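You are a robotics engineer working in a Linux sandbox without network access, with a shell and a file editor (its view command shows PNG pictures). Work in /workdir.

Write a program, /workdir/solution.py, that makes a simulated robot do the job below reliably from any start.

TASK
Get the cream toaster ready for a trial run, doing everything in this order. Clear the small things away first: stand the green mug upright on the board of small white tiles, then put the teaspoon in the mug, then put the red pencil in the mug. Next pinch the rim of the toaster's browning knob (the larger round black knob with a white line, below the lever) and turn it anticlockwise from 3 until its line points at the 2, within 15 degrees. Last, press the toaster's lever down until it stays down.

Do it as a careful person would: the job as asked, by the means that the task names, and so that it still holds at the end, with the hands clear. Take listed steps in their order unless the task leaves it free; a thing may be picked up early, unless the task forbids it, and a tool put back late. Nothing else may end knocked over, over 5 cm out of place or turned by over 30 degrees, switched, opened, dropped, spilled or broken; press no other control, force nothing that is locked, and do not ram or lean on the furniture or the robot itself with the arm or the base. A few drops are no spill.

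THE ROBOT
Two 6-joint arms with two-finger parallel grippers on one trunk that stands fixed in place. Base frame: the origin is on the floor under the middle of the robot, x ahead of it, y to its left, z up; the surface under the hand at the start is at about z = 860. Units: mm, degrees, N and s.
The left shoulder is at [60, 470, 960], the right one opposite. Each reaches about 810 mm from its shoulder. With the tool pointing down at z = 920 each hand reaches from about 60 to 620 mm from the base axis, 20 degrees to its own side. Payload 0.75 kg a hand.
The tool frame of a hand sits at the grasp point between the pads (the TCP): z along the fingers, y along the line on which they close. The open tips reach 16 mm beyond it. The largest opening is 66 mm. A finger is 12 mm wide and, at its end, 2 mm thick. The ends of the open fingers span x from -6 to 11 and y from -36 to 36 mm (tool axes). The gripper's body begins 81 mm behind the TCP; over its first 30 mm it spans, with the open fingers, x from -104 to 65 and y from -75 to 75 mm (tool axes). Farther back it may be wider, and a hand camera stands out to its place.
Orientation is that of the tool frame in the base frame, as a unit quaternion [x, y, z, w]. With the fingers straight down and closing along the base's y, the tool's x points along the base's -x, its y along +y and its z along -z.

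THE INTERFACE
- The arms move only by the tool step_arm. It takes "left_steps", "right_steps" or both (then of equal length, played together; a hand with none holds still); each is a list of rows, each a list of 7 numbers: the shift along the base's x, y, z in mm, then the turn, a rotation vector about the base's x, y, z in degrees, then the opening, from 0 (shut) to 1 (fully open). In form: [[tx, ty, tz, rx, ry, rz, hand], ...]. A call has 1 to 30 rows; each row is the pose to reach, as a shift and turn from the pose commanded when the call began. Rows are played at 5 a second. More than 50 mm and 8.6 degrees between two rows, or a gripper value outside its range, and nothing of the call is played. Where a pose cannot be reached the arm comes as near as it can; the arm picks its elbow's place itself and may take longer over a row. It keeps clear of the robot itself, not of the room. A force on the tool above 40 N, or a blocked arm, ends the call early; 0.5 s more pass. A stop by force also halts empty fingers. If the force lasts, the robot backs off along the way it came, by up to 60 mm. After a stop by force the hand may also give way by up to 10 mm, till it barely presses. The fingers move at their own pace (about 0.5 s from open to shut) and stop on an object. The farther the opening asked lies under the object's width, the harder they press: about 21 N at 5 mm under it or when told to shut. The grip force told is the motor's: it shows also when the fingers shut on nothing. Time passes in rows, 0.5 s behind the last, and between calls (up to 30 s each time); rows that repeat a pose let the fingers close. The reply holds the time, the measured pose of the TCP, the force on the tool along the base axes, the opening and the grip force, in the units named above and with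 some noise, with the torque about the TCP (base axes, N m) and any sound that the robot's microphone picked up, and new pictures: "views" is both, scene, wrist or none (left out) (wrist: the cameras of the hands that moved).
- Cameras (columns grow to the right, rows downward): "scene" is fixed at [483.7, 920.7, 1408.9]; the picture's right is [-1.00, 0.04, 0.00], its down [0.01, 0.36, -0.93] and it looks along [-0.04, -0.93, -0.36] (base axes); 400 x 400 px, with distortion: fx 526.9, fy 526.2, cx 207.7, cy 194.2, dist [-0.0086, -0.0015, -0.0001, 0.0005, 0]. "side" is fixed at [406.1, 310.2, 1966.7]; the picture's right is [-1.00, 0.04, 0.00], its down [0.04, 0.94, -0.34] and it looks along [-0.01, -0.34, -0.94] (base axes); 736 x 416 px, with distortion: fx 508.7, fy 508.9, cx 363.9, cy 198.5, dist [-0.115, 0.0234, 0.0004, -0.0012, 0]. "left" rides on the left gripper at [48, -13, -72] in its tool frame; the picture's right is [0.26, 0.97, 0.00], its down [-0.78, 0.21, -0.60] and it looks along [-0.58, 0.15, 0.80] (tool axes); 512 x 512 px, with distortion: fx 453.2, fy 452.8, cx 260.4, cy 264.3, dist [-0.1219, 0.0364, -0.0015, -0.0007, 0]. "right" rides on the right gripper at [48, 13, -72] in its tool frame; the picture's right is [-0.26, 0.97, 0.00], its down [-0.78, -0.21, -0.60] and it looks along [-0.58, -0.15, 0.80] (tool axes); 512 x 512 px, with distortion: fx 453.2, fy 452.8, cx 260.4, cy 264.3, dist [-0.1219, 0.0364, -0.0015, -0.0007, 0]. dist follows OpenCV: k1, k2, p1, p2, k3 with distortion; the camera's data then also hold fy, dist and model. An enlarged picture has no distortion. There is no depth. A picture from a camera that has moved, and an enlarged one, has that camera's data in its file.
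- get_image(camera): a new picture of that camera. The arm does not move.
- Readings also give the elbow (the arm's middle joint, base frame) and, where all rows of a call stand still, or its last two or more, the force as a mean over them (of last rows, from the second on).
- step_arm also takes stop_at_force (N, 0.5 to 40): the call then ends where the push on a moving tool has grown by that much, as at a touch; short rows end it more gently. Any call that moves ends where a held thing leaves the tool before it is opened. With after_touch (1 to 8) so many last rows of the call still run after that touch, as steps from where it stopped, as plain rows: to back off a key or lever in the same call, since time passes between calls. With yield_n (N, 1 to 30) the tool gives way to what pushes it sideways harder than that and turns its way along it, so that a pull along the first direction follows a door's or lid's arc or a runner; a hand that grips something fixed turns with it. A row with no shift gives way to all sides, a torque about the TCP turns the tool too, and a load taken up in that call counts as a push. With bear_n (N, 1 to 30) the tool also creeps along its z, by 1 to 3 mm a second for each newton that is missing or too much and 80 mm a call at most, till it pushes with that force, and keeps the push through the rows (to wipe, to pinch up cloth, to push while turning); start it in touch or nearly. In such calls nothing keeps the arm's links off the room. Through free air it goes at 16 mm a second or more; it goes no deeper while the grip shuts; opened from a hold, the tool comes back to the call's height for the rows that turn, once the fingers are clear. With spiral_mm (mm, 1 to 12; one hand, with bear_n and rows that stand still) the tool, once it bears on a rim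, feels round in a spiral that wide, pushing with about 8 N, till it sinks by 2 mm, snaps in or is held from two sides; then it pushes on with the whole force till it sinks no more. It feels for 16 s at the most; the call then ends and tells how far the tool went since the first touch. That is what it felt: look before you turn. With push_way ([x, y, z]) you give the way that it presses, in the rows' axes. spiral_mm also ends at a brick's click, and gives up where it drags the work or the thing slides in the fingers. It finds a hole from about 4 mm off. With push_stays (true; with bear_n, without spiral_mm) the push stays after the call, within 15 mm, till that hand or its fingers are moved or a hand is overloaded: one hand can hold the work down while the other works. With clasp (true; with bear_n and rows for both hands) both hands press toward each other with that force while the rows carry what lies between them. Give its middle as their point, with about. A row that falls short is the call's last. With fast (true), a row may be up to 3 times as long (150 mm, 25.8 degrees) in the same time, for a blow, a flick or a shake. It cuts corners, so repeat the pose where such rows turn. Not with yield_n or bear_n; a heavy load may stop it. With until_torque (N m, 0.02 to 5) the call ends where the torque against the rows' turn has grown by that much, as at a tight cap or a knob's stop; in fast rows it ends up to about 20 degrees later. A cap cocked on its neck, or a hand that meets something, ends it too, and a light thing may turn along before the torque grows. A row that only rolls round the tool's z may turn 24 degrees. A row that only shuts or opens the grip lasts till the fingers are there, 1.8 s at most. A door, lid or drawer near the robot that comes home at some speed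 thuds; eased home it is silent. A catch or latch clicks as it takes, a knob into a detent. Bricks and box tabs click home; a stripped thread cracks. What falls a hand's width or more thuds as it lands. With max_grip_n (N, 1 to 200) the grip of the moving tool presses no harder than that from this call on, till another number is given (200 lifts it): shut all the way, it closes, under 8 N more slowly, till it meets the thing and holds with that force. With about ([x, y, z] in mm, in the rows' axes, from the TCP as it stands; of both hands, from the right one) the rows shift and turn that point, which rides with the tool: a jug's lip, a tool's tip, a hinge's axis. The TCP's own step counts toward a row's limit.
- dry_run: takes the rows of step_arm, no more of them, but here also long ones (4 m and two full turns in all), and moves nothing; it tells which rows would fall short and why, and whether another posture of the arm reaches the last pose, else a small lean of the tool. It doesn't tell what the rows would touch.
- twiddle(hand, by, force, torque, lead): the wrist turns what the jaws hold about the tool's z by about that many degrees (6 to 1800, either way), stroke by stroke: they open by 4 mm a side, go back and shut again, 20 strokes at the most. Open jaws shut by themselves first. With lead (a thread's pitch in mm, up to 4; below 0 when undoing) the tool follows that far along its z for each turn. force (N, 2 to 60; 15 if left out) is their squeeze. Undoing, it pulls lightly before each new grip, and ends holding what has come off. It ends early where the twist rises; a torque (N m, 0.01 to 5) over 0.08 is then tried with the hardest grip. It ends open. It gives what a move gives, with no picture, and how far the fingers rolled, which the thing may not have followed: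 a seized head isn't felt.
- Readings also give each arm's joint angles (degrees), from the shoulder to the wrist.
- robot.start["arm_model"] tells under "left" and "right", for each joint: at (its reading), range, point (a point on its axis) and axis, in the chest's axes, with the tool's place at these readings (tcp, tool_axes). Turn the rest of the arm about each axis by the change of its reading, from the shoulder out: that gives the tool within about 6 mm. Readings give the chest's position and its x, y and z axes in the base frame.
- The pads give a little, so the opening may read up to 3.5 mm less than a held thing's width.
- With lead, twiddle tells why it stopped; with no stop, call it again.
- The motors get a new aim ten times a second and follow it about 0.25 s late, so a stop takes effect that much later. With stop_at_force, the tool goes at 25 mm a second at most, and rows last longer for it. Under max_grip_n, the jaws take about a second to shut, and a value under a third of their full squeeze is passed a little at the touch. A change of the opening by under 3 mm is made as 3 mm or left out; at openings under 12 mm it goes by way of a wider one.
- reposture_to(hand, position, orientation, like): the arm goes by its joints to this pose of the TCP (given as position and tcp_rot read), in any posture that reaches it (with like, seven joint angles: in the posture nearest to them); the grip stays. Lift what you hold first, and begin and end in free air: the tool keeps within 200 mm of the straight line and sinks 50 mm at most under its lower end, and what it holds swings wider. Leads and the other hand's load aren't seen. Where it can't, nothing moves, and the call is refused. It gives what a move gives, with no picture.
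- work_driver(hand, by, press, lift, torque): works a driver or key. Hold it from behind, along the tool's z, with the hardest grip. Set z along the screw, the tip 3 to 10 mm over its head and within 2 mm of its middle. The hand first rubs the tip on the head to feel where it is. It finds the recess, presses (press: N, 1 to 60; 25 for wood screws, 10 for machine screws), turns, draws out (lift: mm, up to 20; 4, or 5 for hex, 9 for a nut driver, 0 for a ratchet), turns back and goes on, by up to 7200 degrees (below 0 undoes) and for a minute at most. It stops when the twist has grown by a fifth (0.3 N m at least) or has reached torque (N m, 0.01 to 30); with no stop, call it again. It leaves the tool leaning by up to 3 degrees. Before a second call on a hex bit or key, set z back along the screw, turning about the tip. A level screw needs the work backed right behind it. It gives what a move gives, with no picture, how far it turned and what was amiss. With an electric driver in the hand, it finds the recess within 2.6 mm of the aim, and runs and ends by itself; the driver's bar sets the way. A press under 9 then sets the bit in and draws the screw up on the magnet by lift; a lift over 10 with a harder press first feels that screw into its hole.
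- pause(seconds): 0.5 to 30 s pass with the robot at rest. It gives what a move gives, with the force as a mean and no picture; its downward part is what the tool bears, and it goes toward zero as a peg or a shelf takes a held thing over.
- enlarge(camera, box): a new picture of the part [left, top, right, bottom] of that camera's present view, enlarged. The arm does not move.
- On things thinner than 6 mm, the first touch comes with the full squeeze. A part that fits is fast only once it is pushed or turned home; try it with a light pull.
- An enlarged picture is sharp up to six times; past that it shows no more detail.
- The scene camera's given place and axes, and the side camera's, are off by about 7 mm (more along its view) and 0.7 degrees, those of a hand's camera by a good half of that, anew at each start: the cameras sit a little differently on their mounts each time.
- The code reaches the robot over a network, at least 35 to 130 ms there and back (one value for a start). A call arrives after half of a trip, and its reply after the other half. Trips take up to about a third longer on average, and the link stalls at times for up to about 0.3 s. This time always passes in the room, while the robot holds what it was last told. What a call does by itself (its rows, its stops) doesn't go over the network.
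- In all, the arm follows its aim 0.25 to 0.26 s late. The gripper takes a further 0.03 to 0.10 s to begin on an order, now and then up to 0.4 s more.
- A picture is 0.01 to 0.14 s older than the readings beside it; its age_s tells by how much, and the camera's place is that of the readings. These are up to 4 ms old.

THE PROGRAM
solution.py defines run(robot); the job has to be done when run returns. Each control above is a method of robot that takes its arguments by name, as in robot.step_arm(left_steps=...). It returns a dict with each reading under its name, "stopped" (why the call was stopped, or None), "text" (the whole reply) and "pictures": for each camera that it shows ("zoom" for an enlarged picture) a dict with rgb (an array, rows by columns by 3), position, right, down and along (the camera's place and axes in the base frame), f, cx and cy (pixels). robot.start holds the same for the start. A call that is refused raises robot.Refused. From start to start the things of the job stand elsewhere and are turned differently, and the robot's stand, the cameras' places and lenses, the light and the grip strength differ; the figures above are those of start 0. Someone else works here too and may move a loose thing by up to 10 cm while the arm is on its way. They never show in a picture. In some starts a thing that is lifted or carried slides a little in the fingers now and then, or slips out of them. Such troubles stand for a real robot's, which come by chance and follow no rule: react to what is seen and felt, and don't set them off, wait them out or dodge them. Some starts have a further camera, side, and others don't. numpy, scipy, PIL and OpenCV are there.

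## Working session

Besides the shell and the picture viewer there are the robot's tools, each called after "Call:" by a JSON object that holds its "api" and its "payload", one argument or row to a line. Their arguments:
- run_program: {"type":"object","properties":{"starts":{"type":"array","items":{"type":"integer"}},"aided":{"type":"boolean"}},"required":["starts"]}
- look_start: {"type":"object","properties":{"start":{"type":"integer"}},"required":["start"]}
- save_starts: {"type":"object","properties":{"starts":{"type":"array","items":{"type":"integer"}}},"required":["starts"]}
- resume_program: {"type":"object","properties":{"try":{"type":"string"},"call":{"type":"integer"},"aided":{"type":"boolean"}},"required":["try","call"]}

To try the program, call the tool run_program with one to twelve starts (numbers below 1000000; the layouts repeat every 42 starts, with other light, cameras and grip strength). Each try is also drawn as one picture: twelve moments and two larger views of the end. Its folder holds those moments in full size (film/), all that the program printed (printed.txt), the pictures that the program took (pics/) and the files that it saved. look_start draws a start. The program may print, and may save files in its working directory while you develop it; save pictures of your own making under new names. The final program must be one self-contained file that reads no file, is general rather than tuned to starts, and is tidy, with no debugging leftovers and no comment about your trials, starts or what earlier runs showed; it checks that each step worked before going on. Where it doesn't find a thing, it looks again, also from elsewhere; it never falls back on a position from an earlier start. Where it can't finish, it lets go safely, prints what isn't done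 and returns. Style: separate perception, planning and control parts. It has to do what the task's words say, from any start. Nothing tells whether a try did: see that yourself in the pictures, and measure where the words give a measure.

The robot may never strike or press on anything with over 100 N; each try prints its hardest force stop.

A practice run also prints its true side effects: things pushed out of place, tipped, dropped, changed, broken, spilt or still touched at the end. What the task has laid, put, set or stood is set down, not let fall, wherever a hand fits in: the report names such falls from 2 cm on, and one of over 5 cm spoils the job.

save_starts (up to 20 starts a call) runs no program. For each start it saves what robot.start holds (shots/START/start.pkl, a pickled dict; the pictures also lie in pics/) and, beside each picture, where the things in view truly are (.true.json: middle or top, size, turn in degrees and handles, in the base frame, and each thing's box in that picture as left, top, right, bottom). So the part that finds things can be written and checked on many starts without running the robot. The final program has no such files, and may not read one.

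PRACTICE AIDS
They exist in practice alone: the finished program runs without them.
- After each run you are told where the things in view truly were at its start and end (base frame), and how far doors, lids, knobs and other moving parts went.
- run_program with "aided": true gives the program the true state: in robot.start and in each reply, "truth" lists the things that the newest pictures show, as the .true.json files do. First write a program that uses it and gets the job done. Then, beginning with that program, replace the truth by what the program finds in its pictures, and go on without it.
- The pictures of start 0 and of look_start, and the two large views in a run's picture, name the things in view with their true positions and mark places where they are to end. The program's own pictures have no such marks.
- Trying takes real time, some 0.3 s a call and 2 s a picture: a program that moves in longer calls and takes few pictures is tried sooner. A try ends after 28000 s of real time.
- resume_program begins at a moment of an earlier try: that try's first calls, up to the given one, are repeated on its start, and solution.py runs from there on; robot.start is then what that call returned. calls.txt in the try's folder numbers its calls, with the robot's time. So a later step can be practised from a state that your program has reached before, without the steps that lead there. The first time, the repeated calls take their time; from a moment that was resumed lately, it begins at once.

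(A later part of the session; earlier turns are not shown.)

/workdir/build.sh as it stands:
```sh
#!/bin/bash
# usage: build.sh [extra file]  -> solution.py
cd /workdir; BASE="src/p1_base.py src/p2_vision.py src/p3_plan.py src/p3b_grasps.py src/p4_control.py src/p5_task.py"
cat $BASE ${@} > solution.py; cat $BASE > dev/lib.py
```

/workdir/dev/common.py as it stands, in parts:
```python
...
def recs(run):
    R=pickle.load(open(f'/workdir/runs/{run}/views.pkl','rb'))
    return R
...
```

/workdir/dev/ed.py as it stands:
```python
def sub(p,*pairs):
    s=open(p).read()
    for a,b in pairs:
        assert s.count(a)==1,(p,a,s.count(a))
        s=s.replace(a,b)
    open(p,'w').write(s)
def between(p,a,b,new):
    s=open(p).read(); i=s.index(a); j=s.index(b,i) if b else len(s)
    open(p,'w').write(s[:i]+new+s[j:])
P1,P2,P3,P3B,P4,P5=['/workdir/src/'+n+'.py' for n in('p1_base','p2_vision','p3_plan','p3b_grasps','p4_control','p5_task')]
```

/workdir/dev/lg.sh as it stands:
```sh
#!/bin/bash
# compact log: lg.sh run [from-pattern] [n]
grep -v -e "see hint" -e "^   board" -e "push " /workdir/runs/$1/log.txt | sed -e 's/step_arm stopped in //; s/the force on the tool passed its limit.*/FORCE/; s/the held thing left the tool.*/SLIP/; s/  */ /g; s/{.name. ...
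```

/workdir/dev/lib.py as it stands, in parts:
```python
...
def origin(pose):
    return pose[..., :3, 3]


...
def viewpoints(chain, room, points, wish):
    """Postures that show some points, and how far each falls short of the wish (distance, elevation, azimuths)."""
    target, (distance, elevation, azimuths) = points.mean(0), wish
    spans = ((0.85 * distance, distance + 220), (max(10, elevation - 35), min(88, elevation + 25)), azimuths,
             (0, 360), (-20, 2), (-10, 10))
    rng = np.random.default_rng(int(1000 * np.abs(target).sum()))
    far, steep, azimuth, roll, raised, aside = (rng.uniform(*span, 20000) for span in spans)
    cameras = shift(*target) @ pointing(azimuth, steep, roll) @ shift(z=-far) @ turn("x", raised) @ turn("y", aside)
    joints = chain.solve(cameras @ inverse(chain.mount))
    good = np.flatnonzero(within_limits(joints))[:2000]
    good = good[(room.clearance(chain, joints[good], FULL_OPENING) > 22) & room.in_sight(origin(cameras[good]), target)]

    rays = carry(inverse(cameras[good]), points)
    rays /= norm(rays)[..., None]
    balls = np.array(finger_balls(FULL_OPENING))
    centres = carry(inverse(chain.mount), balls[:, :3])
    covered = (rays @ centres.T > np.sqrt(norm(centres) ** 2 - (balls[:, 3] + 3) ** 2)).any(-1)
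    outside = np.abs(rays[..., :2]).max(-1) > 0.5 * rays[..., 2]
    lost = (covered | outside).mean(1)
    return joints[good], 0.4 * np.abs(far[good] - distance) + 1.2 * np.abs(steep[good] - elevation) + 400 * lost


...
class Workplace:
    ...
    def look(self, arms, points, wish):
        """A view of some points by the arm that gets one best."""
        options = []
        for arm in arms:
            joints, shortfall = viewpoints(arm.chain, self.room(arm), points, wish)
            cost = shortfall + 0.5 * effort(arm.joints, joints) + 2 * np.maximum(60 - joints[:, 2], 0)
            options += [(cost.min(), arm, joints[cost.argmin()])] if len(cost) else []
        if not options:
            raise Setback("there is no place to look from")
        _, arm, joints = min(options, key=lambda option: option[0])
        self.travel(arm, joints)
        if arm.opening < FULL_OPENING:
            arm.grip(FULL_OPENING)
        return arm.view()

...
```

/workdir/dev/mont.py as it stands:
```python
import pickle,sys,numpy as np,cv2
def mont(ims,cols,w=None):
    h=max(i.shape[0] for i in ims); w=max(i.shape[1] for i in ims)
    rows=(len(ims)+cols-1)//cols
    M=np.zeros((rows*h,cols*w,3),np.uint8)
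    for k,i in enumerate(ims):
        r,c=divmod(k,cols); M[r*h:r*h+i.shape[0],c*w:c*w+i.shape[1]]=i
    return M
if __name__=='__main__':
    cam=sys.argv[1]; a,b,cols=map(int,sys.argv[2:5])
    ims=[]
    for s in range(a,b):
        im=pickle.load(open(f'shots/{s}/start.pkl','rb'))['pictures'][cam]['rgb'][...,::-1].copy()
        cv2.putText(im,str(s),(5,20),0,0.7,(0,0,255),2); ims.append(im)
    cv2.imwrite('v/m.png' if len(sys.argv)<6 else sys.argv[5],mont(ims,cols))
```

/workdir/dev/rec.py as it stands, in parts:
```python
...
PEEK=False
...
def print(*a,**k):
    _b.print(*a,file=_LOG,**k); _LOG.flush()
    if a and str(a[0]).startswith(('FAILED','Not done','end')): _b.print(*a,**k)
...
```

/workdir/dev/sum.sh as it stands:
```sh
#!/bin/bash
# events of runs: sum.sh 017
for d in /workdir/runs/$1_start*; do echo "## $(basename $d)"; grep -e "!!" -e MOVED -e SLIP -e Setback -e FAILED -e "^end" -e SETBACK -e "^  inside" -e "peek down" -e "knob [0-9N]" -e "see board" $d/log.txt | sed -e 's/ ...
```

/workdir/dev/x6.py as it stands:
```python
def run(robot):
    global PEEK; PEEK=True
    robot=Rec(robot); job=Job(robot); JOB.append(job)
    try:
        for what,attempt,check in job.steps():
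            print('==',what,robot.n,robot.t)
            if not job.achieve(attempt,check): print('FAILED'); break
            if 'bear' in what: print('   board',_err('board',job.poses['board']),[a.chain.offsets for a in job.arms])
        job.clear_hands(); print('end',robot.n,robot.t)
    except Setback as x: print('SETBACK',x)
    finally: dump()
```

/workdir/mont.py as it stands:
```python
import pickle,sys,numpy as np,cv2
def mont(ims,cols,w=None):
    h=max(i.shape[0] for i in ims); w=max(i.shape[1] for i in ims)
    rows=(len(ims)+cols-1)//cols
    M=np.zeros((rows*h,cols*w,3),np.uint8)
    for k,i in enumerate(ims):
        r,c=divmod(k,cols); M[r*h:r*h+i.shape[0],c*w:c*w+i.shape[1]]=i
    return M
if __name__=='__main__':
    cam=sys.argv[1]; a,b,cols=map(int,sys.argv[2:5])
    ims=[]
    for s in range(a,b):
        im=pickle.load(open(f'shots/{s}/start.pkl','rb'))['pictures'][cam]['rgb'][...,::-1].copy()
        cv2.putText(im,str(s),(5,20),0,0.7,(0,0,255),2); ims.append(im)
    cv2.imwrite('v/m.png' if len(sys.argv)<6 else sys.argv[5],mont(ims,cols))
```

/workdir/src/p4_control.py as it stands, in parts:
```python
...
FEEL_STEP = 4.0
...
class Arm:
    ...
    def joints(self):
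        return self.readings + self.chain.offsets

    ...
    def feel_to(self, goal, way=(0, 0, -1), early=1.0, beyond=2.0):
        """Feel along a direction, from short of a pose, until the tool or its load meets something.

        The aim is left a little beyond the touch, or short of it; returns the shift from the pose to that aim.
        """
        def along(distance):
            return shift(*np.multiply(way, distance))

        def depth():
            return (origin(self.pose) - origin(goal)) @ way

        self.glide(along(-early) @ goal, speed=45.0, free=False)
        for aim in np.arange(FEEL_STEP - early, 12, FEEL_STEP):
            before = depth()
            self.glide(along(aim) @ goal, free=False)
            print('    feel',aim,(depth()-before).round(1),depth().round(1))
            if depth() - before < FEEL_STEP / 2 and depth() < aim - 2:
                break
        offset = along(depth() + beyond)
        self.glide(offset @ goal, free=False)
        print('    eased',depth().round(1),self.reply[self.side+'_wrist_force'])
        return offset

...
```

Call:
{"api": "run_program", "payload": {
  "starts": [8,22,9,13,20,26],
  "aided": true
}}

```text
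start 8: the program ran to its end; ended at 476 s after 239 calls; force stops 0; side effects: none; picture: runs/023_start8/film.png
truly, at the start (base frame, mm): mug middle [520.0, 120.0, 907.0], turned 99.0 degrees; tile sample board middle [350.0, 250.0, 871.0], turned -90.0 degrees; teaspoon middle [406.0, -88.0, 867.0], turned -96.0 degrees; pencil middle [318.0, -232.0, 864.0], turned 57.0 degrees; toaster browning dial middle [481.0, -80.0, 898.0], turned to 100.0 degrees (shut 0.0, open 250.0); toaster lever middle [591.0, -50.0, 986.0], slid to -0.0 (shut 0.0, open 76.0); toaster cancel button middle [485.0, -20.0, 898.0], slid to -0.0 (shut 0.0, open 2.0); grout sponge middle [550.0, 250.0, 876.0]; toaster middle [622.0, -50.0, 955.0], turned -90.0 degrees
truly, at the end (base frame, mm): mug middle [367.0, 258.0, 930.0], turned 30.0 degrees; tile sample board middle [350.0, 250.0, 871.0], turned -90.0 degrees; teaspoon middle [369.0, 265.0, 956.0], turned -130.0 degrees; pencil middle [354.0, 231.0, 961.0], turned -77.0 degrees; toaster browning dial middle [481.0, -81.0, 898.0], turned to 50.5 degrees (shut 0.0, open 250.0); toaster lever middle [591.0, -51.0, 911.0], slid to 75.4 (shut 0.0, open 76.0); marked panel middle [350.0, 540.0, 875.0], turned -90.0 degrees; MDF panel middle [350.0, 830.0, 875.0], turned -90.0 degrees
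truly, parts that move: toaster browning dial turns from 0 (shut) to 250 (open) degrees: 100 at the start, 45.4 to 100.1 on the way, 50.5 at the end; toaster lever slides from 0 (shut) to 76 (open) mm: -0 at the start, -0 to 76 on the way, 75.4 at the end; toaster cancel button slides from 0 (shut) to 2 (open) mm: -0 at the start, -0 to -0 on the way, -0 at the end; vacuum release button slides from 0 (shut) to 4 (open) mm: -0 at the start, -0 to -0 on the way, -0 at the end; vacuum lifter plunger slides from 0 (shut) to 20 (open) mm: -0 at the start, -0 to -0 on the way, -0 at the end
end 239 475.4

start 22: the program ran to its end; ended at 459 s after 228 calls; force stops 0; side effects: none; picture: runs/023_start22/film.png
truly, at the start (base frame, mm): mug middle [643.0, 125.0, 907.0], turned -146.0 degrees; tile sample board middle [401.0, 289.0, 871.0], turned 10.0 degrees; teaspoon middle [444.0, 7.0, 867.0], turned 103.0 degrees; pencil middle [405.0, -221.0, 864.0], turned -152.0 degrees; toaster browning dial middle [552.0, -69.0, 898.0], turned to 100.0 degrees (shut 0.0, open 250.0); toaster lever middle [661.0, -39.0, 986.0], slid to -0.0 (shut 0.0, open 76.0); toaster cancel button middle [555.0, -9.0, 898.0], slid to -0.0 (shut 0.0, open 2.0)
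truly, at the end (base frame, mm): mug middle [412.0, 285.0, 930.0], turned -68.0 degrees; tile sample board middle [401.0, 289.0, 871.0], turned 10.0 degrees; teaspoon middle [423.0, 312.0, 953.0], turned -152.0 degrees; pencil middle [423.0, 305.0, 960.0], turned -174.0 degrees; toaster browning dial middle [552.0, -69.0, 898.0], turned to 50.2 degrees (shut 0.0, open 250.0); toaster lever middle [661.0, -39.0, 911.0], slid to 75.4 (shut 0.0, open 76.0); marked panel middle [420.0, 551.0, 875.0], turned -90.0 degrees; MDF panel middle [420.0, 841.0, 875.0], turned -90.0 degrees
truly, parts that move: toaster browning dial turns from 0 (shut) to 250 (open) degrees: 100 at the start, 50.2 to 100 on the way, 50.2 at the end; toaster lever slides from 0 (shut) to 76 (open) mm: -0 at the start, -0 to 75.8 on the way, 75.4 at the end; toaster cancel button slides from 0 (shut) to 2 (open) mm: -0 at the start, -0 to -0 on the way, -0 at the end; vacuum lifter plunger slides from 0 (shut) to 20 (open) mm: -0 at the start, -0 to -0 on the way, -0 at the end; vacuum release button slides from 0 (shut) to 4 (open) mm: -0 at the start, -0 to -0 on the way, -0 at the end
end 228 459.4

start 9: the program ran to its end; ended at 455 s after 218 calls; force stops 0; side effects: none; picture: runs/023_start9/film.png
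truly, at the start (base frame, mm): mug middle [714.0, 221.0, 907.0], turned -74.0 degrees; tile sample board middle [398.0, 342.0, 871.0], turned 64.0 degrees; teaspoon middle [450.0, 111.0, 867.0], turned -172.0 degrees; pencil middle [412.0, -91.0, 864.0], turned 136.0 degrees; toaster browning dial middle [591.0, 20.0, 898.0], turned to 100.0 degrees (shut 0.0, open 250.0); toaster lever middle [700.0, 50.0, 986.0], slid to -0.0 (shut 0.0, open 76.0); toaster cancel button middle [594.0, 80.0, 898.0], slid to -0.0 (shut 0.0, open 2.0)
truly, at the end (base frame, mm): mug middle [417.0, 336.0, 930.0], turned -25.0 degrees; tile sample board middle [398.0, 342.0, 871.0], turned 64.0 degrees; teaspoon middle [420.0, 333.0, 955.0], turned 149.0 degrees; pencil middle [420.0, 342.0, 961.0], turned -16.0 degrees; toaster browning dial middle [591.0, 18.0, 898.0], turned to 49.9 degrees (shut 0.0, open 250.0); toaster lever middle [700.0, 49.0, 911.0], slid to 75.4 (shut 0.0, open 76.0); marked panel middle [459.0, 640.0, 875.0], turned -90.0 degrees
truly, parts that move: toaster browning dial turns from 0 (shut) to 250 (open) degrees: 100 at the start, 49.9 to 100 on the way, 49.9 at the end; toaster lever slides from 0 (shut) to 76 (open) mm: -0 at the start, -0 to 75.8 on the way, 75.4 at the end; toaster cancel button slides from 0 (shut) to 2 (open) mm: -0 at the start, -0 to -0 on the way, -0 at the end; vacuum lifter plunger slides from 0 (shut) to 20 (open) mm: -0 at the start, -0 to -0 on the way, -0 at the end; vacuum release button slides from 0 (shut) to 4 (open) mm: -0 at the start, -0 to -0 on the way, -0 at the end
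end 218 454.9

start 13: the program ran to its end; ended at 397 s after 197 calls; force stops 0; side effects: none; picture: runs/023_start13/film.png
truly, at the start (base frame, mm): mug middle [559.0, 97.0, 907.0], turned -163.0 degrees; tile sample board middle [378.0, 241.0, 871.0], turned -87.0 degrees; teaspoon middle [339.0, -12.0, 867.0], turned -145.0 degrees; pencil middle [416.0, -235.0, 864.0], turned 145.0 degrees; toaster browning dial middle [552.0, -92.0, 898.0], turned to 100.0 degrees (shut 0.0, open 250.0); toaster lever middle [661.0, -62.0, 986.0], slid to -0.0 (shut 0.0, open 76.0); toaster cancel button middle [555.0, -32.0, 898.0], slid to -0.0 (shut 0.0, open 2.0)
truly, at the end (base frame, mm): mug middle [365.0, 251.0, 930.0], turned 110.0 degrees; tile sample board middle [378.0, 241.0, 871.0], turned -87.0 degrees; teaspoon middle [395.0, 240.0, 956.0], turned 171.0 degrees; pencil middle [355.0, 210.0, 970.0], turned -118.0 degrees; toaster browning dial middle [552.0, -92.0, 898.0], turned to 50.4 degrees (shut 0.0, open 250.0); toaster lever middle [661.0, -62.0, 911.0], slid to 75.4 (shut 0.0, open 76.0); marked panel middle [420.0, 528.0, 875.0], turned -90.0 degrees; MDF panel middle [420.0, 818.0, 875.0], turned -90.0 degrees
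truly, parts that move: toaster browning dial turns from 0 (shut) to 250 (open) degrees: 100 at the start, 50.4 to 100 on the way, 50.4 at the end; toaster lever slides from 0 (shut) to 76 (open) mm: -0 at the start, -0 to 76 on the way, 75.4 at the end; toaster cancel button slides from 0 (shut) to 2 (open) mm: -0 at the start, -0 to -0 on the way, -0 at the end; vacuum lifter plunger slides from 0 (shut) to 20 (open) mm: -0 at the start, -0 to -0 on the way, -0 at the end; vacuum release button slides from 0 (shut) to 4 (open) mm: -0 at the start, -0 to -0 on the way, -0 at the end
end 197 396.7

start 20: the program ran to its end; ended at 592 s after 264 calls; force stops 3, the hardest at 40 N; side effects: none; picture: runs/023_start20/film.png
truly, at the start (base frame, mm): mug middle [613.0, 183.0, 907.0], turned 24.0 degrees; tile sample board middle [372.0, 286.0, 871.0], turned 0.0 degrees; teaspoon middle [429.0, -7.0, 867.0], turned -125.0 degrees; pencil middle [360.0, -137.0, 864.0], turned 34.0 degrees; toaster browning dial middle [552.0, -20.0, 898.0], turned to 100.0 degrees (shut 0.0, open 250.0); toaster lever middle [661.0, 10.0, 986.0], slid to -0.0 (shut 0.0, open 76.0); marked panel middle [420.0, 600.0, 875.0], turned -90.0 degrees; MDF panel middle [420.0, 890.0, 875.0], turned -90.0 degrees
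truly, at the end (base frame, mm): mug middle [392.0, 278.0, 930.0], turned -26.0 degrees; tile sample board middle [372.0, 286.0, 871.0], turned 0.0 degrees; teaspoon middle [365.0, 266.0, 955.0], turned 57.0 degrees; pencil middle [396.0, 288.0, 961.0], turned -9.0 degrees; toaster browning dial middle [551.0, -20.0, 898.0], turned to 50.1 degrees (shut 0.0, open 250.0); toaster lever middle [661.0, 10.0, 911.0], slid to 75.4 (shut 0.0, open 76.0); marked panel middle [420.0, 600.0, 875.0], turned -90.0 degrees
truly, parts that move: toaster browning dial turns from 0 (shut) to 250 (open) degrees: 100 at the start, 50.1 to 100.2 on the way, 50.1 at the end; toaster lever slides from 0 (shut) to 76 (open) mm: -0 at the start, -0 to 75.9 on the way, 75.4 at the end; toaster cancel button slides from 0 (shut) to 2 (open) mm: -0 at the start, -0 to -0 on the way, -0 at the end; vacuum lifter plunger slides from 0 (shut) to 20 (open) mm: -0 at the start, -0 to -0 on the way, -0 at the end; vacuum release button slides from 0 (shut) to 4 (open) mm: -0 at the start, -0 to -0 on the way, -0 at the end
end 264 592.0

start 26: the program ran to its end; ended at 341 s after 170 calls; force stops 0; side effects: none; picture: runs/023_start26/film.png
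truly, at the start (base frame, mm): mug middle [653.0, 162.0, 907.0], turned 148.0 degrees; tile sample board middle [394.0, 331.0, 871.0], turned -4.0 degrees; teaspoon middle [415.0, 36.0, 867.0], turned -17.0 degrees; pencil middle [396.0, -131.0, 864.0], turned 143.0 degrees; toaster browning dial middle [552.0, -32.0, 898.0], turned to 100.0 degrees (shut 0.0, open 250.0); toaster lever middle [661.0, -2.0, 986.0], slid to -0.0 (shut 0.0, open 76.0)
truly, at the end (base frame, mm): mug middle [382.0, 320.0, 930.0], turned -139.0 degrees; tile sample board middle [394.0, 331.0, 871.0], turned -4.0 degrees; teaspoon middle [406.0, 308.0, 955.0], turned 114.0 degrees; pencil middle [385.0, 315.0, 961.0], turned -129.0 degrees; toaster lever middle [661.0, -2.0, 911.0], slid to 75.4 (shut 0.0, open 76.0); marked panel middle [420.0, 588.0, 875.0], turned -90.0 degrees
truly, parts that move: toaster browning dial turns from 0 (shut) to 250 (open) degrees: 100 at the start, 50.3 to 101 on the way, 50.3 at the end; toaster lever slides from 0 (shut) to 76 (open) mm: -0 at the start, -0 to 76 on the way, 75.4 at the end; toaster cancel button slides from 0 (shut) to 2 (open) mm: -0 at the start, -0 to -0 on the way, -0 at the end; vacuum lifter plunger slides from 0 (shut) to 20 (open) mm: -0 at the start, -0 to -0 on the way, -0 at the end; vacuum release button slides from 0 (shut) to 4 (open) mm: -0 at the start, -0 to -0 on the way, -0 at the end
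end 170 340.9
```

```bash
cd /workdir; dev/sum.sh 023; for s in 8 22 9 13 20 26; do dev/lg.sh 023_start$s "turning the knob" 12 | grep -A2 "^ f(" | head -3 | tr '\n' ' '; echo; done; grep -h width runs/023*/log.txt | awk '{printf "%s ",$2}'; echo; grep -B4 '!!' runs/023_start20/log.txt | cut -c1-140
```

```text
## 023_start13
 MOVED mug [559, 97, 907] [611, 83, 907] calls 35 36 tilt 0;Setback: the mug is no longer where it was.; down w 4.5 inhand [-1.6 0. 7.9] z [879, 983] tilt 4;Setback: the fingers did not get hold of the spoon.; inside spoon 0.9 True; inside pencil 0.99 True; knob 100; knob 48;end 197 396.7;
## 023_start20
 !! call 28 row 4 (right hand): FORCE; !! call 30 row 3 (right hand): FORCE; !! call 32 row 3 (right hand): FORCE;Setback: the right arm reports: stopped in row 3 (right hand): FORCE; down w 5 inhand [-1.4 9.6 -0.8] z [882, 978] tilt 0; inside spoon 1 True; inside pencil 1 True; knob 102; knob 54;end 264 592;
## 023_start22
 down w 5.7 inhand [-0.6 2.9 4.7] z [875, 989] tilt 8; inside spoon 0.94 True; MOVED pencil [385, -74, 864] [396, -23, 864] calls 156 157 tilt 0; MOVED pencil [396, -23, 864] [386, -23, 864] calls 160 161 tilt 19; inside pencil 1 True; knob 100; knob 48;end 228 459.4;
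## 023_start26
 down w 5.5 inhand [-0.9 -0. 3.6] z [882, 978] tilt 0; inside spoon 0.96 True; inside pencil 0.26 True; inside pencil 0.98 True; knob 100; knob 54;end 170 340.9;
## 023_start8
 MOVED mug [520, 120, 907] [577, 105, 907] calls 40 41 tilt 0;Setback: the fingers did not get hold of the mug.; down w 5 inhand [-1.2 -5.8 0.9] z [882, 978] tilt 0; inside spoon 0.9 True; inside pencil 1 True; knob 104; knob 54;end 239 475.4;
## 023_start9
 down w 6.3 inhand [ 0.4 -7.9 3.8] z [882, 981] tilt 3; inside spoon 1 True; MOVED pencil [412, -91, 864] [418, -88, 864] calls 136 137 tilt 21; inside pencil 1 True; knob 100; knob 72; knob 70; knob 48;end 218 454.9;
 f(4.0,4.1,3.3) f(8.0,4.0,7.3)  eased 5.7 [10.2, 12.3, -7.1]  width 22.7 
 f(4.0,4.1,4.6) f(8.0,1.3,5.9)  eased 5.3 [10.2, 9.3, -7.0]  width 23.1 
 f(4.0,3.9,3.8) f(8.0,3.3,7.2)  eased 5.3 [15.9, -18.6, -9.0]  width 22.9 
 f(4.0,4.0,4.3) f(8.0,0.3,4.6)  eased 4.3 [12.4, 13.1, -5.8]  width 23.1 
 f(4.0,4.6,3.5) f(8.0,2.0,5.5)  eased 4.8 [14.0, 16.7, -7.5]  width 23.1 
 f(4.0,4.5,3.7) f(8.0,1.0,4.7)  eased 2.9 [11.1, 13.0, -7.7]  width 23.1 
5.6 0.0 8.0 5.9 23.1 5.0 4.3 7.9 5.9 5.9 23.1 7.6 6.7 8.2 6.3 5.7 23.1 5.7 7.5 6.0 23.1 0.0 5.0 4.1 7.2 5.9 5.9 22.7 7.0 4.9 7.9 5.4 22.9 22.7 
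== getting the bearings 0 0
   see hint board v0s 0.84 d1338 el29 [  0.5 -13.5   0.    0.6]
   !! call 28 step_arm stopped in row 4 (right hand): the force on the tool passed its limit at 40 []
   !! call 30 step_arm stopped in row 3 (right hand): the force on the tool passed its limit at 40 []
   !! call 32 step_arm stopped in row 3 (right hand): the force on the tool passed its limit at 40 []
```

```bash
cd /workdir; dev/lg.sh 023_start8 "standing" 14; dev/lg.sh 023_start13 "teaspoon" 14; dev/lg.sh 023_start20 "==" 12; sed -n 24,37p runs/023_start20/calls.txt | tr '\n' ';'; sed -n 36,48p runs/023_start8/calls.txt | tr '\n' ';'; cat dev/m5.py
```

```text
== standing the mug on the tile board 32 95.4
 see mug v12r 0.81 d306 el60 [-5.5 4.6 0. -0. ]
 plan carry the mug left 32 tilt 24 lean 0 [ 33. 33. 64. 6. 59. -15.]
 see rim mug v13l 0.95 d215 el67 [-3.1 6.2 0. -0. ]
 MOVED mug [520.0, 120.0, 907.0] [577.0, 105.0, 907.0] calls 40 41 tilt 0 hands [550.4, 125.2, 966.0] [243.0, -607.4, 1184.5]
 width 0.0
Setback: the fingers did not get hold of the mug.
 see mug v14l 0.82 d324 el57 [-4.1 6. 0. -3.4]
 see mug v15l 0.82 d302 el66 [-4.5 5.9 0. -0.2]
 plan carry the mug left 43 tilt 30 lean 0 [ 34. 38. 59. 18. 58. 143.]
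 see rim mug v16l 0.91 d232 el84 [-3.7 4.7 0. -0.2]
 width 5.0
 peek gripped v17 w 5.0 F [ 23. -15. 1.] inhand [ 5.2 -1.5 3.8] z [860.0, 955.0] tilt 0
 peek carried v18 w 5.0 F [15. -6. -2.] inhand [-1.2 -5.1 1.9] z [909.0, 1006.0] tilt 1
== putting the teaspoon in the mug 72 168.5
 see spoon v22l 0.76 d256 el76 [1.7 3. 0. 0.7]
 see spoon v23l 0.70 d235 el83 [3.3 3.4 0. 0.6]
 plan put the spoon in the mug left 36 tilt 10 lean 0 [ 51. 46. 53. 10. 81. -95.]
 f(3.0,-1.3,-1.3)
 eased -2.7 [9.3, -13.0, -5.5]
 width 0.0
Setback: the fingers did not get hold of the spoon.
 see spoon v25l 0.80 d242 el79 [3.2 3.3 0. 0.5]
 plan put the spoon in the mug left 37 tilt 10 lean 0 [ 51. 46. 53. 10. 81. -95.]
 f(3.0,2.6,0.3) f(7.0,0.0,0.3)
 eased 0.2 [-15.3, 19.8, -1.8]
 width 8.0
 peek lifted v27 w 8.0 F [-19. 24. -7.] inhand [-5.7 1. 1.1] z [931.0, 945.0] tilt 0
== getting the bearings 0 0
 !! call 28 row 4 (right hand): FORCE
 !! call 30 row 3 (right hand): FORCE
 !! call 32 row 3 (right hand): FORCE
Setback: the right arm reports: stopped in row 3 (right hand): FORCE
 misfits [0.7 1.1 1.8 0.9 0.6 0.9 1.1 0.9 0.5 0.6]
 see toaster v20r 0.70 d368 el47 [ 3.4 -7.2 0. -0.7]
== standing the mug on the tile board 70 207.6
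 see mug v21l 0.83 d307 el69 [ 7.5 -6.6 0. -0. ]
 plan carry the mug left 30 tilt 30 lean 0 [ 26. 34. 65. 20. 57. 138.]
 see rim mug v22l 0.87 d235 el84 [ 7.9 -7.7 0. -0. ]
 width 5.0
24 70.5 s step_arm;25 70.6 s get_image;26 76.6 s step_arm;27 76.6 s get_image;28 78.8 s step_arm;29 79.6 s reposture_to;30 80.8 s step_arm;31 81.6 s reposture_to;32 82.8 s step_arm;33 83.6 s reposture_to;34 84.8 s step_arm;35 85.8 s step_arm;36 92.4 s step_arm;37 99.0 s step_arm;36 109.6 s step_arm;37 114.8 s step_arm;38 116.2 s step_arm;39 117.2 s step_arm;40 117.3 s get_image;41 119.8 s step_arm;42 120.8 s step_arm;43 121.8 s step_arm;44 122.8 s step_arm;45 123.8 s step_arm;46 125.2 s step_arm;47 126.6 s step_arm;48 128.6 s step_arm;from common import *
# usage: m5.py cols scale run:idx,idx run:idx ...
ims=[]
for a in sys.argv[3:]:
    run,idx=a.split(':'); R=recs(run)
    for i in map(int,idx.split(',')):
        im=bgr(vw(R[i])); im=cv2.resize(im,(512,512)); cv2.putText(im,run.split('start')[1]+':'+str(i),(5,30),0,1,(0,0,255),2); ims.append(im)
m=mont(ims,int(sys.argv[1])); f=float(sys.argv[2]); cv2.imwrite('/workdir/v/a.png',cv2.resize(m,None,fx=f,fy=f,interpolation=cv2.INTER_AREA))
```

```bash
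cd /workdir/dev; python - <<'E'
from common import *
R=recs('023_start20')
for i,r in enumerate(R[:20]):
    if 'side' in r: print(i,r['side'],r['readings'].round(),origin(r['args'][1]).round())
E
cat > ../solution.py <<'E'
def run(robot):
    r=robot.start
    print({k:r.get(k) for k in ('time','stopped','right_position','right_wrist_force','right_moment','right_joint angles')})
E
```

```text
1 left [-11.  -8. 104.  46. 107.  11.] [ 305.  423. 1183.]
2 left [  56.   19.   62.  -35.  103. -147.] [ 410.  141. 1190.]
3 left [100. -28. 126. -67. 107. -80.] [ 160.  302. 1210.]
4 left [ 86. -15.  99. -22. 102.  90.] [  78.  180. 1158.]
5 left [ -8.  -7.  97.  37.  77. 142.] [ 470.  448. 1191.]
6 right [52. 35. 37. 45. 81. 69.] [ 291.   33. 1216.]
7 right [ 94.  33.  48. -63.  87. -64.] [ 164.   23. 1198.]
8 right [ 106.   20.   78.  -76.   55. -166.] [  -7.   96. 1176.]
9 right [  59.   39.   33.   -1.   63. -128.] [ 435.   28. 1177.]
10 left [-12.  -7. 103.  44. 110.   8.] [ 305.  426. 1184.]
11 left [  67.   -6.   92.  -46.   94. -117.] [ 304.  212. 1237.]
12 left [ 93.  -0.  91. -34. 100. 115.] [  78.   93. 1127.]
13 left [-17. -35. 126.  43.  60. 142.] [ 354.  487. 1185.]
14 left [ -9. -30. 113.  33.  72. 155.] [ 366.  459. 1217.]
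15 right [50. 35. 50. 53. 58. 72.] [ 348.   55. 1178.]
16 right [ 95.  39.  38. -65.  81. -94.] [ 159.   73. 1224.]
17 right [  45.   28.   47.   16.   69. -112.] [ 477.  -92. 1160.]
18 right [75. 24. 52.  2. 70. 57.] [ 148.   51. 1171.]
19 right [ 61.  -9. 113.  77.  21.  26.] [ 188.  -74. 1190.]
```

Call:
{"api": "resume_program", "payload": {
  "try": "023_start20",
  "call": 32,
  "aided": true
}}

```text
start 20: the program ran to its end; ended at 83 s after 0 calls; force stops 3, the hardest at 40 N; side effects: none; picture: runs/024_start20/film.png
truly, at the start (base frame, mm): mug middle [613.0, 183.0, 907.0], turned 24.0 degrees; tile sample board middle [372.0, 286.0, 871.0], turned 0.0 degrees; teaspoon middle [429.0, -7.0, 867.0], turned -125.0 degrees; pencil middle [360.0, -137.0, 864.0], turned 34.0 degrees; toaster browning dial middle [552.0, -20.0, 898.0], turned to 100.0 degrees (shut 0.0, open 250.0); toaster lever middle [661.0, 10.0, 986.0], slid to -0.0 (shut 0.0, open 76.0); marked panel middle [420.0, 600.0, 875.0], turned -90.0 degrees; MDF panel middle [420.0, 890.0, 875.0], turned -90.0 degrees
truly, at the end (base frame, mm): mug middle [613.0, 183.0, 907.0], turned 24.0 degrees; tile sample board middle [372.0, 286.0, 871.0], turned 0.0 degrees; teaspoon middle [429.0, -7.0, 867.0], turned -125.0 degrees; pencil middle [360.0, -137.0, 864.0], turned 34.0 degrees; toaster browning dial middle [552.0, -20.0, 898.0], turned to 100.0 degrees (shut 0.0, open 250.0); toaster lever middle [661.0, 10.0, 986.0], slid to -0.0 (shut 0.0, open 76.0); toaster middle [692.0, 10.0, 955.0], turned -90.0 degrees; marked panel middle [420.0, 600.0, 875.0], turned -90.0 degrees; grout sponge middle [620.0, 310.0, 876.0]
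truly, parts that move: toaster browning dial turns from 0 (shut) to 250 (open) degrees: 100 at the start, 100 to 100 on the way, 100 at the end; toaster lever slides from 0 (shut) to 76 (open) mm: -0 at the start, -0 to -0 on the way, -0 at the end
{'time': 82.8, 'stopped': 'stopped in row 3 (right hand): the force on the tool passed its limit at 40 N (the readings are from after the stop); the commanded pose is now the measured one', 'right_position': [398.7, 91.7, 1112.6], 'right_wrist_force': [-15.0, -23.9, -12.4], 'right_moment': [0.29, -0.13, -0.02], 'right_joint angles': [58.5, 37.3, 0.0, 35.0, 1.4, 62.7, -121.4]}
```

```bash
cd /workdir/dev; cat > e6.py <<'E'
from ed import *
sub(P4,('np.arange(FEEL_STEP - early, 12, FEEL_STEP)','np.arange(FEEL_STEP - early, 13, FEEL_STEP)'),('depth() < aim - 2:','depth() < aim - 4.5:'))
sub(P3,('''    lost = (covered | outside).mean(1)
    return joints[good], 0.4 * np.abs(far[good] - distance) + 1.2 * np.abs(steep[good] - elevation) + 400 * lost
''','''    lost, stretch = (covered | outside).mean(1), np.maximum(58 - joints[good, 2], 0)
    off_wish = 0.4 * np.abs(far[good] - distance) + 1.2 * np.abs(steep[good] - elevation)
    return joints[good], off_wish + 400 * lost + stretch ** 2 / 3
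'''))
sub(P5,(' + 2 * np.maximum(60 - joints[:, 2], 0)',''))
sub('/workdir/dev/x6.py',('global PEEK; PEEK=True','global PEEK; PEEK=False'))
E
python e6.py; cd ..; ./build.sh dev/rec.py dev/x6.py
```

```text
(no output)
```

Call:
{"api": "run_program", "payload": {
  "starts": [43,45,46,52,53,56,58,59,61,66],
  "aided": true
}}

```text
start 43: the program ran to its end; ended at 420 s after 215 calls; force stops 0; side effects: none; picture: runs/025_start43/film.png
truly, at the start (base frame, mm): mug middle [626.0, 150.0, 907.0], turned 2.0 degrees; tile sample board middle [412.0, 313.0, 871.0], turned 102.0 degrees; teaspoon middle [392.0, 104.0, 867.0], turned 39.0 degrees; pencil middle [382.0, -160.0, 864.0], turned 51.0 degrees; toaster browning dial middle [514.0, -30.0, 898.0], turned to 100.0 degrees (shut 0.0, open 250.0); toaster lever middle [623.0, 0.0, 986.0], slid to -0.0 (shut 0.0, open 76.0); marked panel middle [382.0, 590.0, 875.0], turned -90.0 degrees; MDF panel middle [382.0, 880.0, 875.0], turned -90.0 degrees
truly, at the end (base frame, mm): mug middle [423.0, 298.0, 930.0], turned -47.0 degrees; tile sample board middle [412.0, 313.0, 871.0], turned 102.0 degrees; teaspoon middle [410.0, 287.0, 955.0], turned 81.0 degrees; pencil middle [430.0, 311.0, 961.0], turned 2.0 degrees; toaster browning dial middle [513.0, -30.0, 898.0], turned to 50.5 degrees (shut 0.0, open 250.0); toaster lever middle [623.0, 0.0, 911.0], slid to 75.4 (shut 0.0, open 76.0); marked panel middle [382.0, 590.0, 875.0], turned -90.0 degrees; MDF panel middle [382.0, 880.0, 875.0], turned -90.0 degrees
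truly, parts that move: toaster browning dial turns from 0 (shut) to 250 (open) degrees: 100 at the start, 50.5 to 100.5 on the way, 50.5 at the end; toaster lever slides from 0 (shut) to 76 (open) mm: -0 at the start, -0 to 76 on the way, 75.4 at the end; toaster cancel button slides from 0 (shut) to 2 (open) mm: -0 at the start, -0 to -0 on the way, -0 at the end; vacuum lifter plunger slides from 0 (shut) to 20 (open) mm: -0 at the start, -0 to -0 on the way, -0 at the end; vacuum release button slides from 0 (shut) to 4 (open) mm: -0 at the start, -0 to -0 on the way, -0 at the end
end 215 420.2

start 45: the program ran to its end; ended at 422 s after 194 calls; force stops 0; side effects: none; picture: runs/025_start45/film.png
truly, at the start (base frame, mm): mug middle [612.0, 41.0, 907.0], turned -3.0 degrees; tile sample board middle [373.0, 206.0, 871.0], turned -93.0 degrees; teaspoon middle [471.0, -29.0, 867.0], turned 146.0 degrees; pencil middle [455.0, -263.0, 864.0], turned 162.0 degrees; toaster browning dial middle [552.0, -156.0, 898.0], turned to 100.0 degrees (shut 0.0, open 250.0); toaster lever middle [661.0, -126.0, 986.0], slid to -0.0 (shut 0.0, open 76.0); marked panel middle [420.0, 464.0, 875.0], turned -90.0 degrees; toaster cancel button middle [555.0, -96.0, 898.0], slid to -0.0 (shut 0.0, open 2.0); MDF panel middle [420.0, 754.0, 875.0], turned -90.0 degrees
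truly, at the end (base frame, mm): mug middle [380.0, 186.0, 930.0], turned -69.0 degrees; tile sample board middle [373.0, 206.0, 871.0], turned -93.0 degrees; teaspoon middle [361.0, 182.0, 954.0], turned 64.0 degrees; pencil middle [359.0, 191.0, 961.0], turned -137.0 degrees; toaster browning dial middle [552.0, -156.0, 898.0], turned to 50.4 degrees (shut 0.0, open 250.0); toaster lever middle [661.0, -126.0, 911.0], slid to 75.4 (shut 0.0, open 76.0); marked panel middle [420.0, 464.0, 875.0], turned -90.0 degrees
truly, parts that move: toaster browning dial turns from 0 (shut) to 250 (open) degrees: 100 at the start, 45.1 to 100.3 on the way, 50.4 at the end; toaster lever slides from 0 (shut) to 76 (open) mm: -0 at the start, -0 to 76 on the way, 75.4 at the end; toaster cancel button slides from 0 (shut) to 2 (open) mm: -0 at the start, -0 to -0 on the way, -0 at the end; vacuum lifter plunger slides from 0 (shut) to 20 (open) mm: -0 at the start, -0 to -0 on the way, -0 at the end
end 194 421.7

start 46: the program ran to its end; ended at 484 s after 221 calls; force stops 0; side effects: none; picture: runs/025_start46/film.png
truly, at the start (base frame, mm): mug middle [604.0, 103.0, 907.0], turned -111.0 degrees; tile sample board middle [420.0, 236.0, 871.0], turned -90.0 degrees; teaspoon middle [366.0, -41.0, 867.0], turned 27.0 degrees; pencil middle [361.0, -242.0, 864.0], turned -164.0 degrees; toaster browning dial middle [552.0, -94.0, 898.0], turned to 100.0 degrees (shut 0.0, open 250.0); toaster lever middle [661.0, -64.0, 986.0], slid to -0.0 (shut 0.0, open 76.0); toaster cancel button middle [555.0, -34.0, 898.0], slid to -0.0 (shut 0.0, open 2.0)
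truly, at the end (base frame, mm): mug middle [400.0, 238.0, 930.0], turned 174.0 degrees; tile sample board middle [420.0, 236.0, 871.0], turned -90.0 degrees; teaspoon middle [445.0, 240.0, 957.0], turned -176.0 degrees; pencil middle [419.0, 217.0, 960.0], turned 103.0 degrees; toaster browning dial middle [552.0, -94.0, 898.0], turned to 50.0 degrees (shut 0.0, open 250.0); toaster lever middle [661.0, -64.0, 911.0], slid to 75.4 (shut 0.0, open 76.0); marked panel middle [420.0, 526.0, 875.0], turned -90.0 degrees; MDF panel middle [420.0, 816.0, 875.0], turned -90.0 degrees
truly, parts that move: toaster browning dial turns from 0 (shut) to 250 (open) degrees: 100 at the start, 48.3 to 100 on the way, 50 at the end; toaster lever slides from 0 (shut) to 76 (open) mm: -0 at the start, -0 to 76 on the way, 75.4 at the end; toaster cancel button slides from 0 (shut) to 2 (open) mm: -0 at the start, -0 to -0 on the way, -0 at the end; vacuum lifter plunger slides from 0 (shut) to 20 (open) mm: -0 at the start, -0 to -0 on the way, -0 at the end; vacuum release button slides from 0 (shut) to 4 (open) mm: -0 at the start, -0 to -0 on the way, -0 at the end
end 221 484.5

start 52: the program ran to its end; ended at 690 s after 310 calls; force stops 0; side effects: none; picture: runs/025_start52/film.png
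truly, at the start (base frame, mm): mug middle [627.0, 145.0, 907.0], turned -4.0 degrees; tile sample board middle [420.0, 302.0, 871.0], turned -90.0 degrees; teaspoon middle [328.0, 54.0, 867.0], turned -36.0 degrees; pencil middle [417.0, -76.0, 864.0], turned 29.0 degrees; toaster browning dial middle [552.0, -28.0, 898.0], turned to 100.0 degrees (shut 0.0, open 250.0); toaster lever middle [661.0, 2.0, 986.0], slid to -0.0 (shut 0.0, open 76.0); marked panel middle [420.0, 592.0, 875.0], turned -90.0 degrees; MDF panel middle [420.0, 882.0, 875.0], turned -90.0 degrees
truly, at the end (base frame, mm): mug middle [434.0, 286.0, 930.0], turned -49.0 degrees; tile sample board middle [420.0, 302.0, 871.0], turned -90.0 degrees; teaspoon middle [418.0, 277.0, 955.0], turned 79.0 degrees; pencil middle [429.0, 281.0, 961.0], turned -80.0 degrees; toaster browning dial middle [551.0, -28.0, 898.0], turned to 50.0 degrees (shut 0.0, open 250.0); toaster lever middle [661.0, 2.0, 911.0], slid to 75.4 (shut 0.0, open 76.0); marked panel middle [420.0, 592.0, 875.0], turned -90.0 degrees
truly, parts that move: toaster browning dial turns from 0 (shut) to 250 (open) degrees: 100 at the start, 50 to 100.7 on the way, 50 at the end; toaster lever slides from 0 (shut) to 76 (open) mm: -0 at the start, -0 to 75.6 on the way, 75.4 at the end; toaster cancel button slides from 0 (shut) to 2 (open) mm: -0 at the start, -0 to -0 on the way, -0 at the end; vacuum lifter plunger slides from 0 (shut) to 20 (open) mm: -0 at the start, -0 to -0 on the way, -0 at the end; vacuum release button slides from 0 (shut) to 4 (open) mm: -0 at the start, -0 to -0 on the way, -0 at the end
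end 310 690.0

start 53: the program ran to its end; ended at 448 s after 222 calls; force stops 0; side effects: none; picture: runs/025_start53/film.png
truly, at the start (base frame, mm): mug middle [668.0, 177.0, 907.0], turned -25.0 degrees; tile sample board middle [421.0, 301.0, 871.0], turned -91.0 degrees; teaspoon middle [408.0, 39.0, 867.0], turned 65.0 degrees; pencil middle [414.0, -155.0, 864.0], turned -66.0 degrees; toaster browning dial middle [525.0, -30.0, 898.0], turned to 100.0 degrees (shut 0.0, open 250.0); toaster lever middle [634.0, 0.0, 986.0], slid to -0.0 (shut 0.0, open 76.0); grout sponge middle [593.0, 300.0, 876.0]
truly, at the end (base frame, mm): mug middle [439.0, 315.0, 930.0], turned 34.0 degrees; tile sample board middle [421.0, 301.0, 871.0], turned -91.0 degrees; teaspoon middle [443.0, 319.0, 954.0], turned -142.0 degrees; pencil middle [442.0, 297.0, 960.0], turned 171.0 degrees; toaster browning dial middle [524.0, -30.0, 898.0], turned to 49.9 degrees (shut 0.0, open 250.0); toaster lever middle [634.0, 0.0, 911.0], slid to 75.4 (shut 0.0, open 76.0); marked panel middle [393.0, 590.0, 875.0], turned -90.0 degrees
truly, parts that move: toaster browning dial turns from 0 (shut) to 250 (open) degrees: 100 at the start, 48.4 to 100.4 on the way, 49.9 at the end; toaster lever slides from 0 (shut) to 76 (open) mm: -0 at the start, -0 to 76 on the way, 75.4 at the end; toaster cancel button slides from 0 (shut) to 2 (open) mm: -0 at the start, -0 to -0 on the way, -0 at the end; vacuum lifter plunger slides from 0 (shut) to 20 (open) mm: -0 at the start, -0 to -0 on the way, -0 at the end; vacuum release button slides from 0 (shut) to 4 (open) mm: -0 at the start, -0 to -0 on the way, -0 at the end
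end 222 447.7

start 56: the program ran to its end; ended at 505 s after 237 calls; force stops 0; side effects: none; picture: runs/025_start56/film.png
truly, at the start (base frame, mm): mug middle [665.0, 204.0, 907.0], turned -101.0 degrees; tile sample board middle [372.0, 335.0, 871.0], turned 94.0 degrees; teaspoon middle [335.0, 94.0, 867.0], turned -176.0 degrees; pencil middle [544.0, -130.0, 864.0], turned 4.0 degrees; toaster browning dial middle [552.0, 5.0, 898.0], turned to 100.0 degrees (shut 0.0, open 250.0); toaster lever middle [661.0, 35.0, 986.0], slid to -0.0 (shut 0.0, open 76.0)
truly, at the end (base frame, mm): mug middle [388.0, 322.0, 930.0], turned -42.0 degrees; tile sample board middle [372.0, 335.0, 871.0], turned 94.0 degrees; teaspoon middle [377.0, 312.0, 954.0], turned 91.0 degrees; pencil middle [393.0, 327.0, 961.0], turned -21.0 degrees; toaster browning dial middle [551.0, 6.0, 898.0], turned to 49.9 degrees (shut 0.0, open 250.0); toaster lever middle [661.0, 35.0, 911.0], slid to 75.4 (shut 0.0, open 76.0); marked panel middle [420.0, 625.0, 875.0], turned -90.0 degrees
truly, parts that move: toaster browning dial turns from 0 (shut) to 250 (open) degrees: 100 at the start, 49.8 to 100 on the way, 49.9 at the end; toaster lever slides from 0 (shut) to 76 (open) mm: -0 at the start, -0 to 76 on the way, 75.4 at the end; vacuum lifter plunger slides from 0 (shut) to 20 (open) mm: -0 at the start, -0 to -0 on the way, -0 at the end; toaster cancel button slides from 0 (shut) to 2 (open) mm: -0 at the start, -0 to -0 on the way, -0 at the end; vacuum release button slides from 0 (shut) to 4 (open) mm: -0 at the start, -0 to -0 on the way, -0 at the end
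end 237 504.9

start 58: the program ran to its end; ended at 479 s after 224 calls; force stops 1, the hardest at 40 N; side effects: none; picture: runs/025_start58/film.png
truly, at the start (base frame, mm): mug middle [619.0, 94.0, 907.0], turned 15.0 degrees; tile sample board middle [371.0, 248.0, 871.0], turned 6.0 degrees; teaspoon middle [414.0, 27.0, 867.0], turned 133.0 degrees; pencil middle [458.0, -196.0, 864.0], turned -82.0 degrees; toaster browning dial middle [552.0, -109.0, 898.0], turned to 100.0 degrees (shut 0.0, open 250.0); toaster lever middle [661.0, -79.0, 986.0], slid to -0.0 (shut 0.0, open 76.0); marked panel middle [420.0, 511.0, 875.0], turned -90.0 degrees; MDF panel middle [420.0, 801.0, 875.0], turned -90.0 degrees; toaster cancel button middle [555.0, -49.0, 898.0], slid to -0.0 (shut 0.0, open 2.0)
truly, at the end (base frame, mm): mug middle [385.0, 234.0, 930.0], turned -43.0 degrees; tile sample board middle [371.0, 248.0, 871.0], turned 5.0 degrees; teaspoon middle [372.0, 225.0, 953.0], turned 90.0 degrees; pencil middle [367.0, 229.0, 960.0], turned 84.0 degrees; toaster browning dial middle [551.0, -110.0, 898.0], turned to 50.3 degrees (shut 0.0, open 250.0); toaster lever middle [661.0, -80.0, 911.0], slid to 75.4 (shut 0.0, open 76.0); marked panel middle [420.0, 511.0, 875.0], turned -90.0 degrees
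truly, parts that move: toaster browning dial turns from 0 (shut) to 250 (open) degrees: 100 at the start, 50.3 to 100.8 on the way, 50.3 at the end; toaster lever slides from 0 (shut) to 76 (open) mm: -0 at the start, -0 to 75.8 on the way, 75.4 at the end; toaster cancel button slides from 0 (shut) to 2 (open) mm: -0 at the start, -0 to -0 on the way, -0 at the end; vacuum lifter plunger slides from 0 (shut) to 20 (open) mm: -0 at the start, -0 to -0 on the way, -0 at the end; vacuum release button slides from 0 (shut) to 4 (open) mm: -0 at the start, -0 to -0 on the way, -0 at the end
end 224 479.4

start 59: the program ran to its end; ended at 398 s after 191 calls; force stops 0; side effects: none; picture: runs/025_start59/film.png
truly, at the start (base frame, mm): mug middle [610.0, 110.0, 907.0], turned 28.0 degrees; tile sample board middle [384.0, 250.0, 871.0], turned -90.0 degrees; teaspoon middle [328.0, 33.0, 867.0], turned 59.0 degrees; pencil middle [481.0, -182.0, 864.0], turned 15.0 degrees; toaster browning dial middle [515.0, -80.0, 898.0], turned to 100.0 degrees (shut 0.0, open 250.0); toaster lever middle [625.0, -50.0, 986.0], slid to -0.0 (shut 0.0, open 76.0); toaster cancel button middle [519.0, -20.0, 898.0], slid to -0.0 (shut 0.0, open 2.0)
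truly, at the end (base frame, mm): mug middle [403.0, 247.0, 930.0], turned -11.0 degrees; tile sample board middle [384.0, 250.0, 871.0], turned -90.0 degrees; teaspoon middle [385.0, 230.0, 952.0], turned 92.0 degrees; pencil middle [402.0, 240.0, 960.0], turned 133.0 degrees; toaster browning dial middle [515.0, -81.0, 898.0], turned to 50.2 degrees (shut 0.0, open 250.0); toaster lever middle [625.0, -51.0, 911.0], slid to 75.4 (shut 0.0, open 76.0); marked panel middle [384.0, 540.0, 875.0], turned -90.0 degrees; MDF panel middle [384.0, 830.0, 875.0], turned -90.0 degrees
truly, parts that move: toaster browning dial turns from 0 (shut) to 250 (open) degrees: 100 at the start, 47.6 to 100 on the way, 50.2 at the end; toaster lever slides from 0 (shut) to 76 (open) mm: -0 at the start, -0 to 75.7 on the way, 75.4 at the end; toaster cancel button slides from 0 (shut) to 2 (open) mm: -0 at the start, -0 to -0 on the way, -0 at the end; vacuum lifter plunger slides from 0 (shut) to 20 (open) mm: -0 at the start, -0 to -0 on the way, -0 at the end; vacuum release button slides from 0 (shut) to 4 (open) mm: -0 at the start, -0 to -0 on the way, -0 at the end
end 191 398.3

start 61: the program ran to its end; ended at 343 s after 167 calls; force stops 0; side effects: none; picture: runs/025_start61/film.png
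truly, at the start (base frame, mm): mug middle [617.0, 168.0, 907.0], turned 27.0 degrees; tile sample board middle [387.0, 226.0, 871.0], turned -90.0 degrees; teaspoon middle [375.0, 48.0, 867.0], turned 19.0 degrees; pencil middle [363.0, -145.0, 864.0], turned 14.0 degrees; toaster browning dial middle [514.0, -30.0, 898.0], turned to 100.0 degrees (shut 0.0, open 250.0); toaster lever middle [623.0, 0.0, 986.0], slid to -0.0 (shut 0.0, open 76.0); grout sponge middle [582.0, 300.0, 876.0]
truly, at the end (base frame, mm): mug middle [404.0, 217.0, 930.0], turned -23.0 degrees; tile sample board middle [387.0, 226.0, 871.0], turned -90.0 degrees; teaspoon middle [400.0, 211.0, 951.0], turned 133.0 degrees; pencil middle [382.0, 205.0, 960.0], turned 93.0 degrees; toaster browning dial middle [514.0, -29.0, 898.0], turned to 49.8 degrees (shut 0.0, open 250.0); toaster lever middle [623.0, 1.0, 911.0], slid to 75.4 (shut 0.0, open 76.0); marked panel middle [382.0, 590.0, 875.0], turned -90.0 degrees; MDF panel middle [382.0, 880.0, 875.0], turned -90.0 degrees
truly, parts that move: toaster browning dial turns from 0 (shut) to 250 (open) degrees: 100 at the start, 49.7 to 100 on the way, 49.8 at the end; toaster lever slides from 0 (shut) to 76 (open) mm: -0 at the start, -0 to 76 on the way, 75.4 at the end; toaster cancel button slides from 0 (shut) to 2 (open) mm: -0 at the start, -0 to -0 on the way, -0 at the end; vacuum lifter plunger slides from 0 (shut) to 20 (open) mm: -0 at the start, -0 to -0 on the way, -0 at the end; vacuum release button slides from 0 (shut) to 4 (open) mm: -0 at the start, -0 to -0 on the way, -0 at the end
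end 167 342.8

start 66: the program ran to its end; ended at 720 s after 256 calls; force stops 0; side effects: none; picture: runs/025_start66/film.png
truly, at the start (base frame, mm): mug middle [573.0, 125.0, 907.0], turned 31.0 degrees; tile sample board middle [353.0, 250.0, 871.0], turned -90.0 degrees; teaspoon middle [323.0, -87.0, 867.0], turned -87.0 degrees; pencil middle [367.0, -238.0, 864.0], turned 90.0 degrees; toaster browning dial middle [484.0, -80.0, 898.0], turned to 100.0 degrees (shut 0.0, open 250.0); toaster lever middle [594.0, -50.0, 986.0], slid to -0.0 (shut 0.0, open 76.0); marked panel middle [353.0, 540.0, 875.0], turned -90.0 degrees; sanding block middle [620.0, 540.0, 875.0], turned -90.0 degrees; toaster middle [625.0, -50.0, 955.0], turned -90.0 degrees; grout sponge middle [553.0, 250.0, 876.0]
truly, at the end (base frame, mm): mug middle [573.0, 125.0, 907.0], turned 31.0 degrees; tile sample board middle [353.0, 250.0, 871.0], turned -90.0 degrees; teaspoon middle [323.0, -87.0, 867.0], turned -87.0 degrees; pencil middle [367.0, -238.0, 864.0], turned 90.0 degrees; toaster lever middle [594.0, -50.0, 986.0], slid to -0.0 (shut 0.0, open 76.0); marked panel middle [353.0, 540.0, 875.0], turned -90.0 degrees; MDF panel middle [353.0, 830.0, 875.0], turned -90.0 degrees
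truly, parts that move: toaster browning dial turns from 0 (shut) to 250 (open) degrees: 100 at the start, 100 to 100 on the way, 100 at the end; toaster lever slides from 0 (shut) to 76 (open) mm: -0 at the start, -0 to -0 on the way, -0 at the end; toaster cancel button slides from 0 (shut) to 2 (open) mm: -0 at the start, -0 to -0 on the way, -0 at the end; vacuum lifter plunger slides from 0 (shut) to 20 (open) mm: -0 at the start, -0 to -0 on the way, -0 at the end; vacuum release button slides from 0 (shut) to 4 (open) mm: -0 at the start, -0 to -0 on the way, -0 at the end
FAILED
end 256 719.7
```

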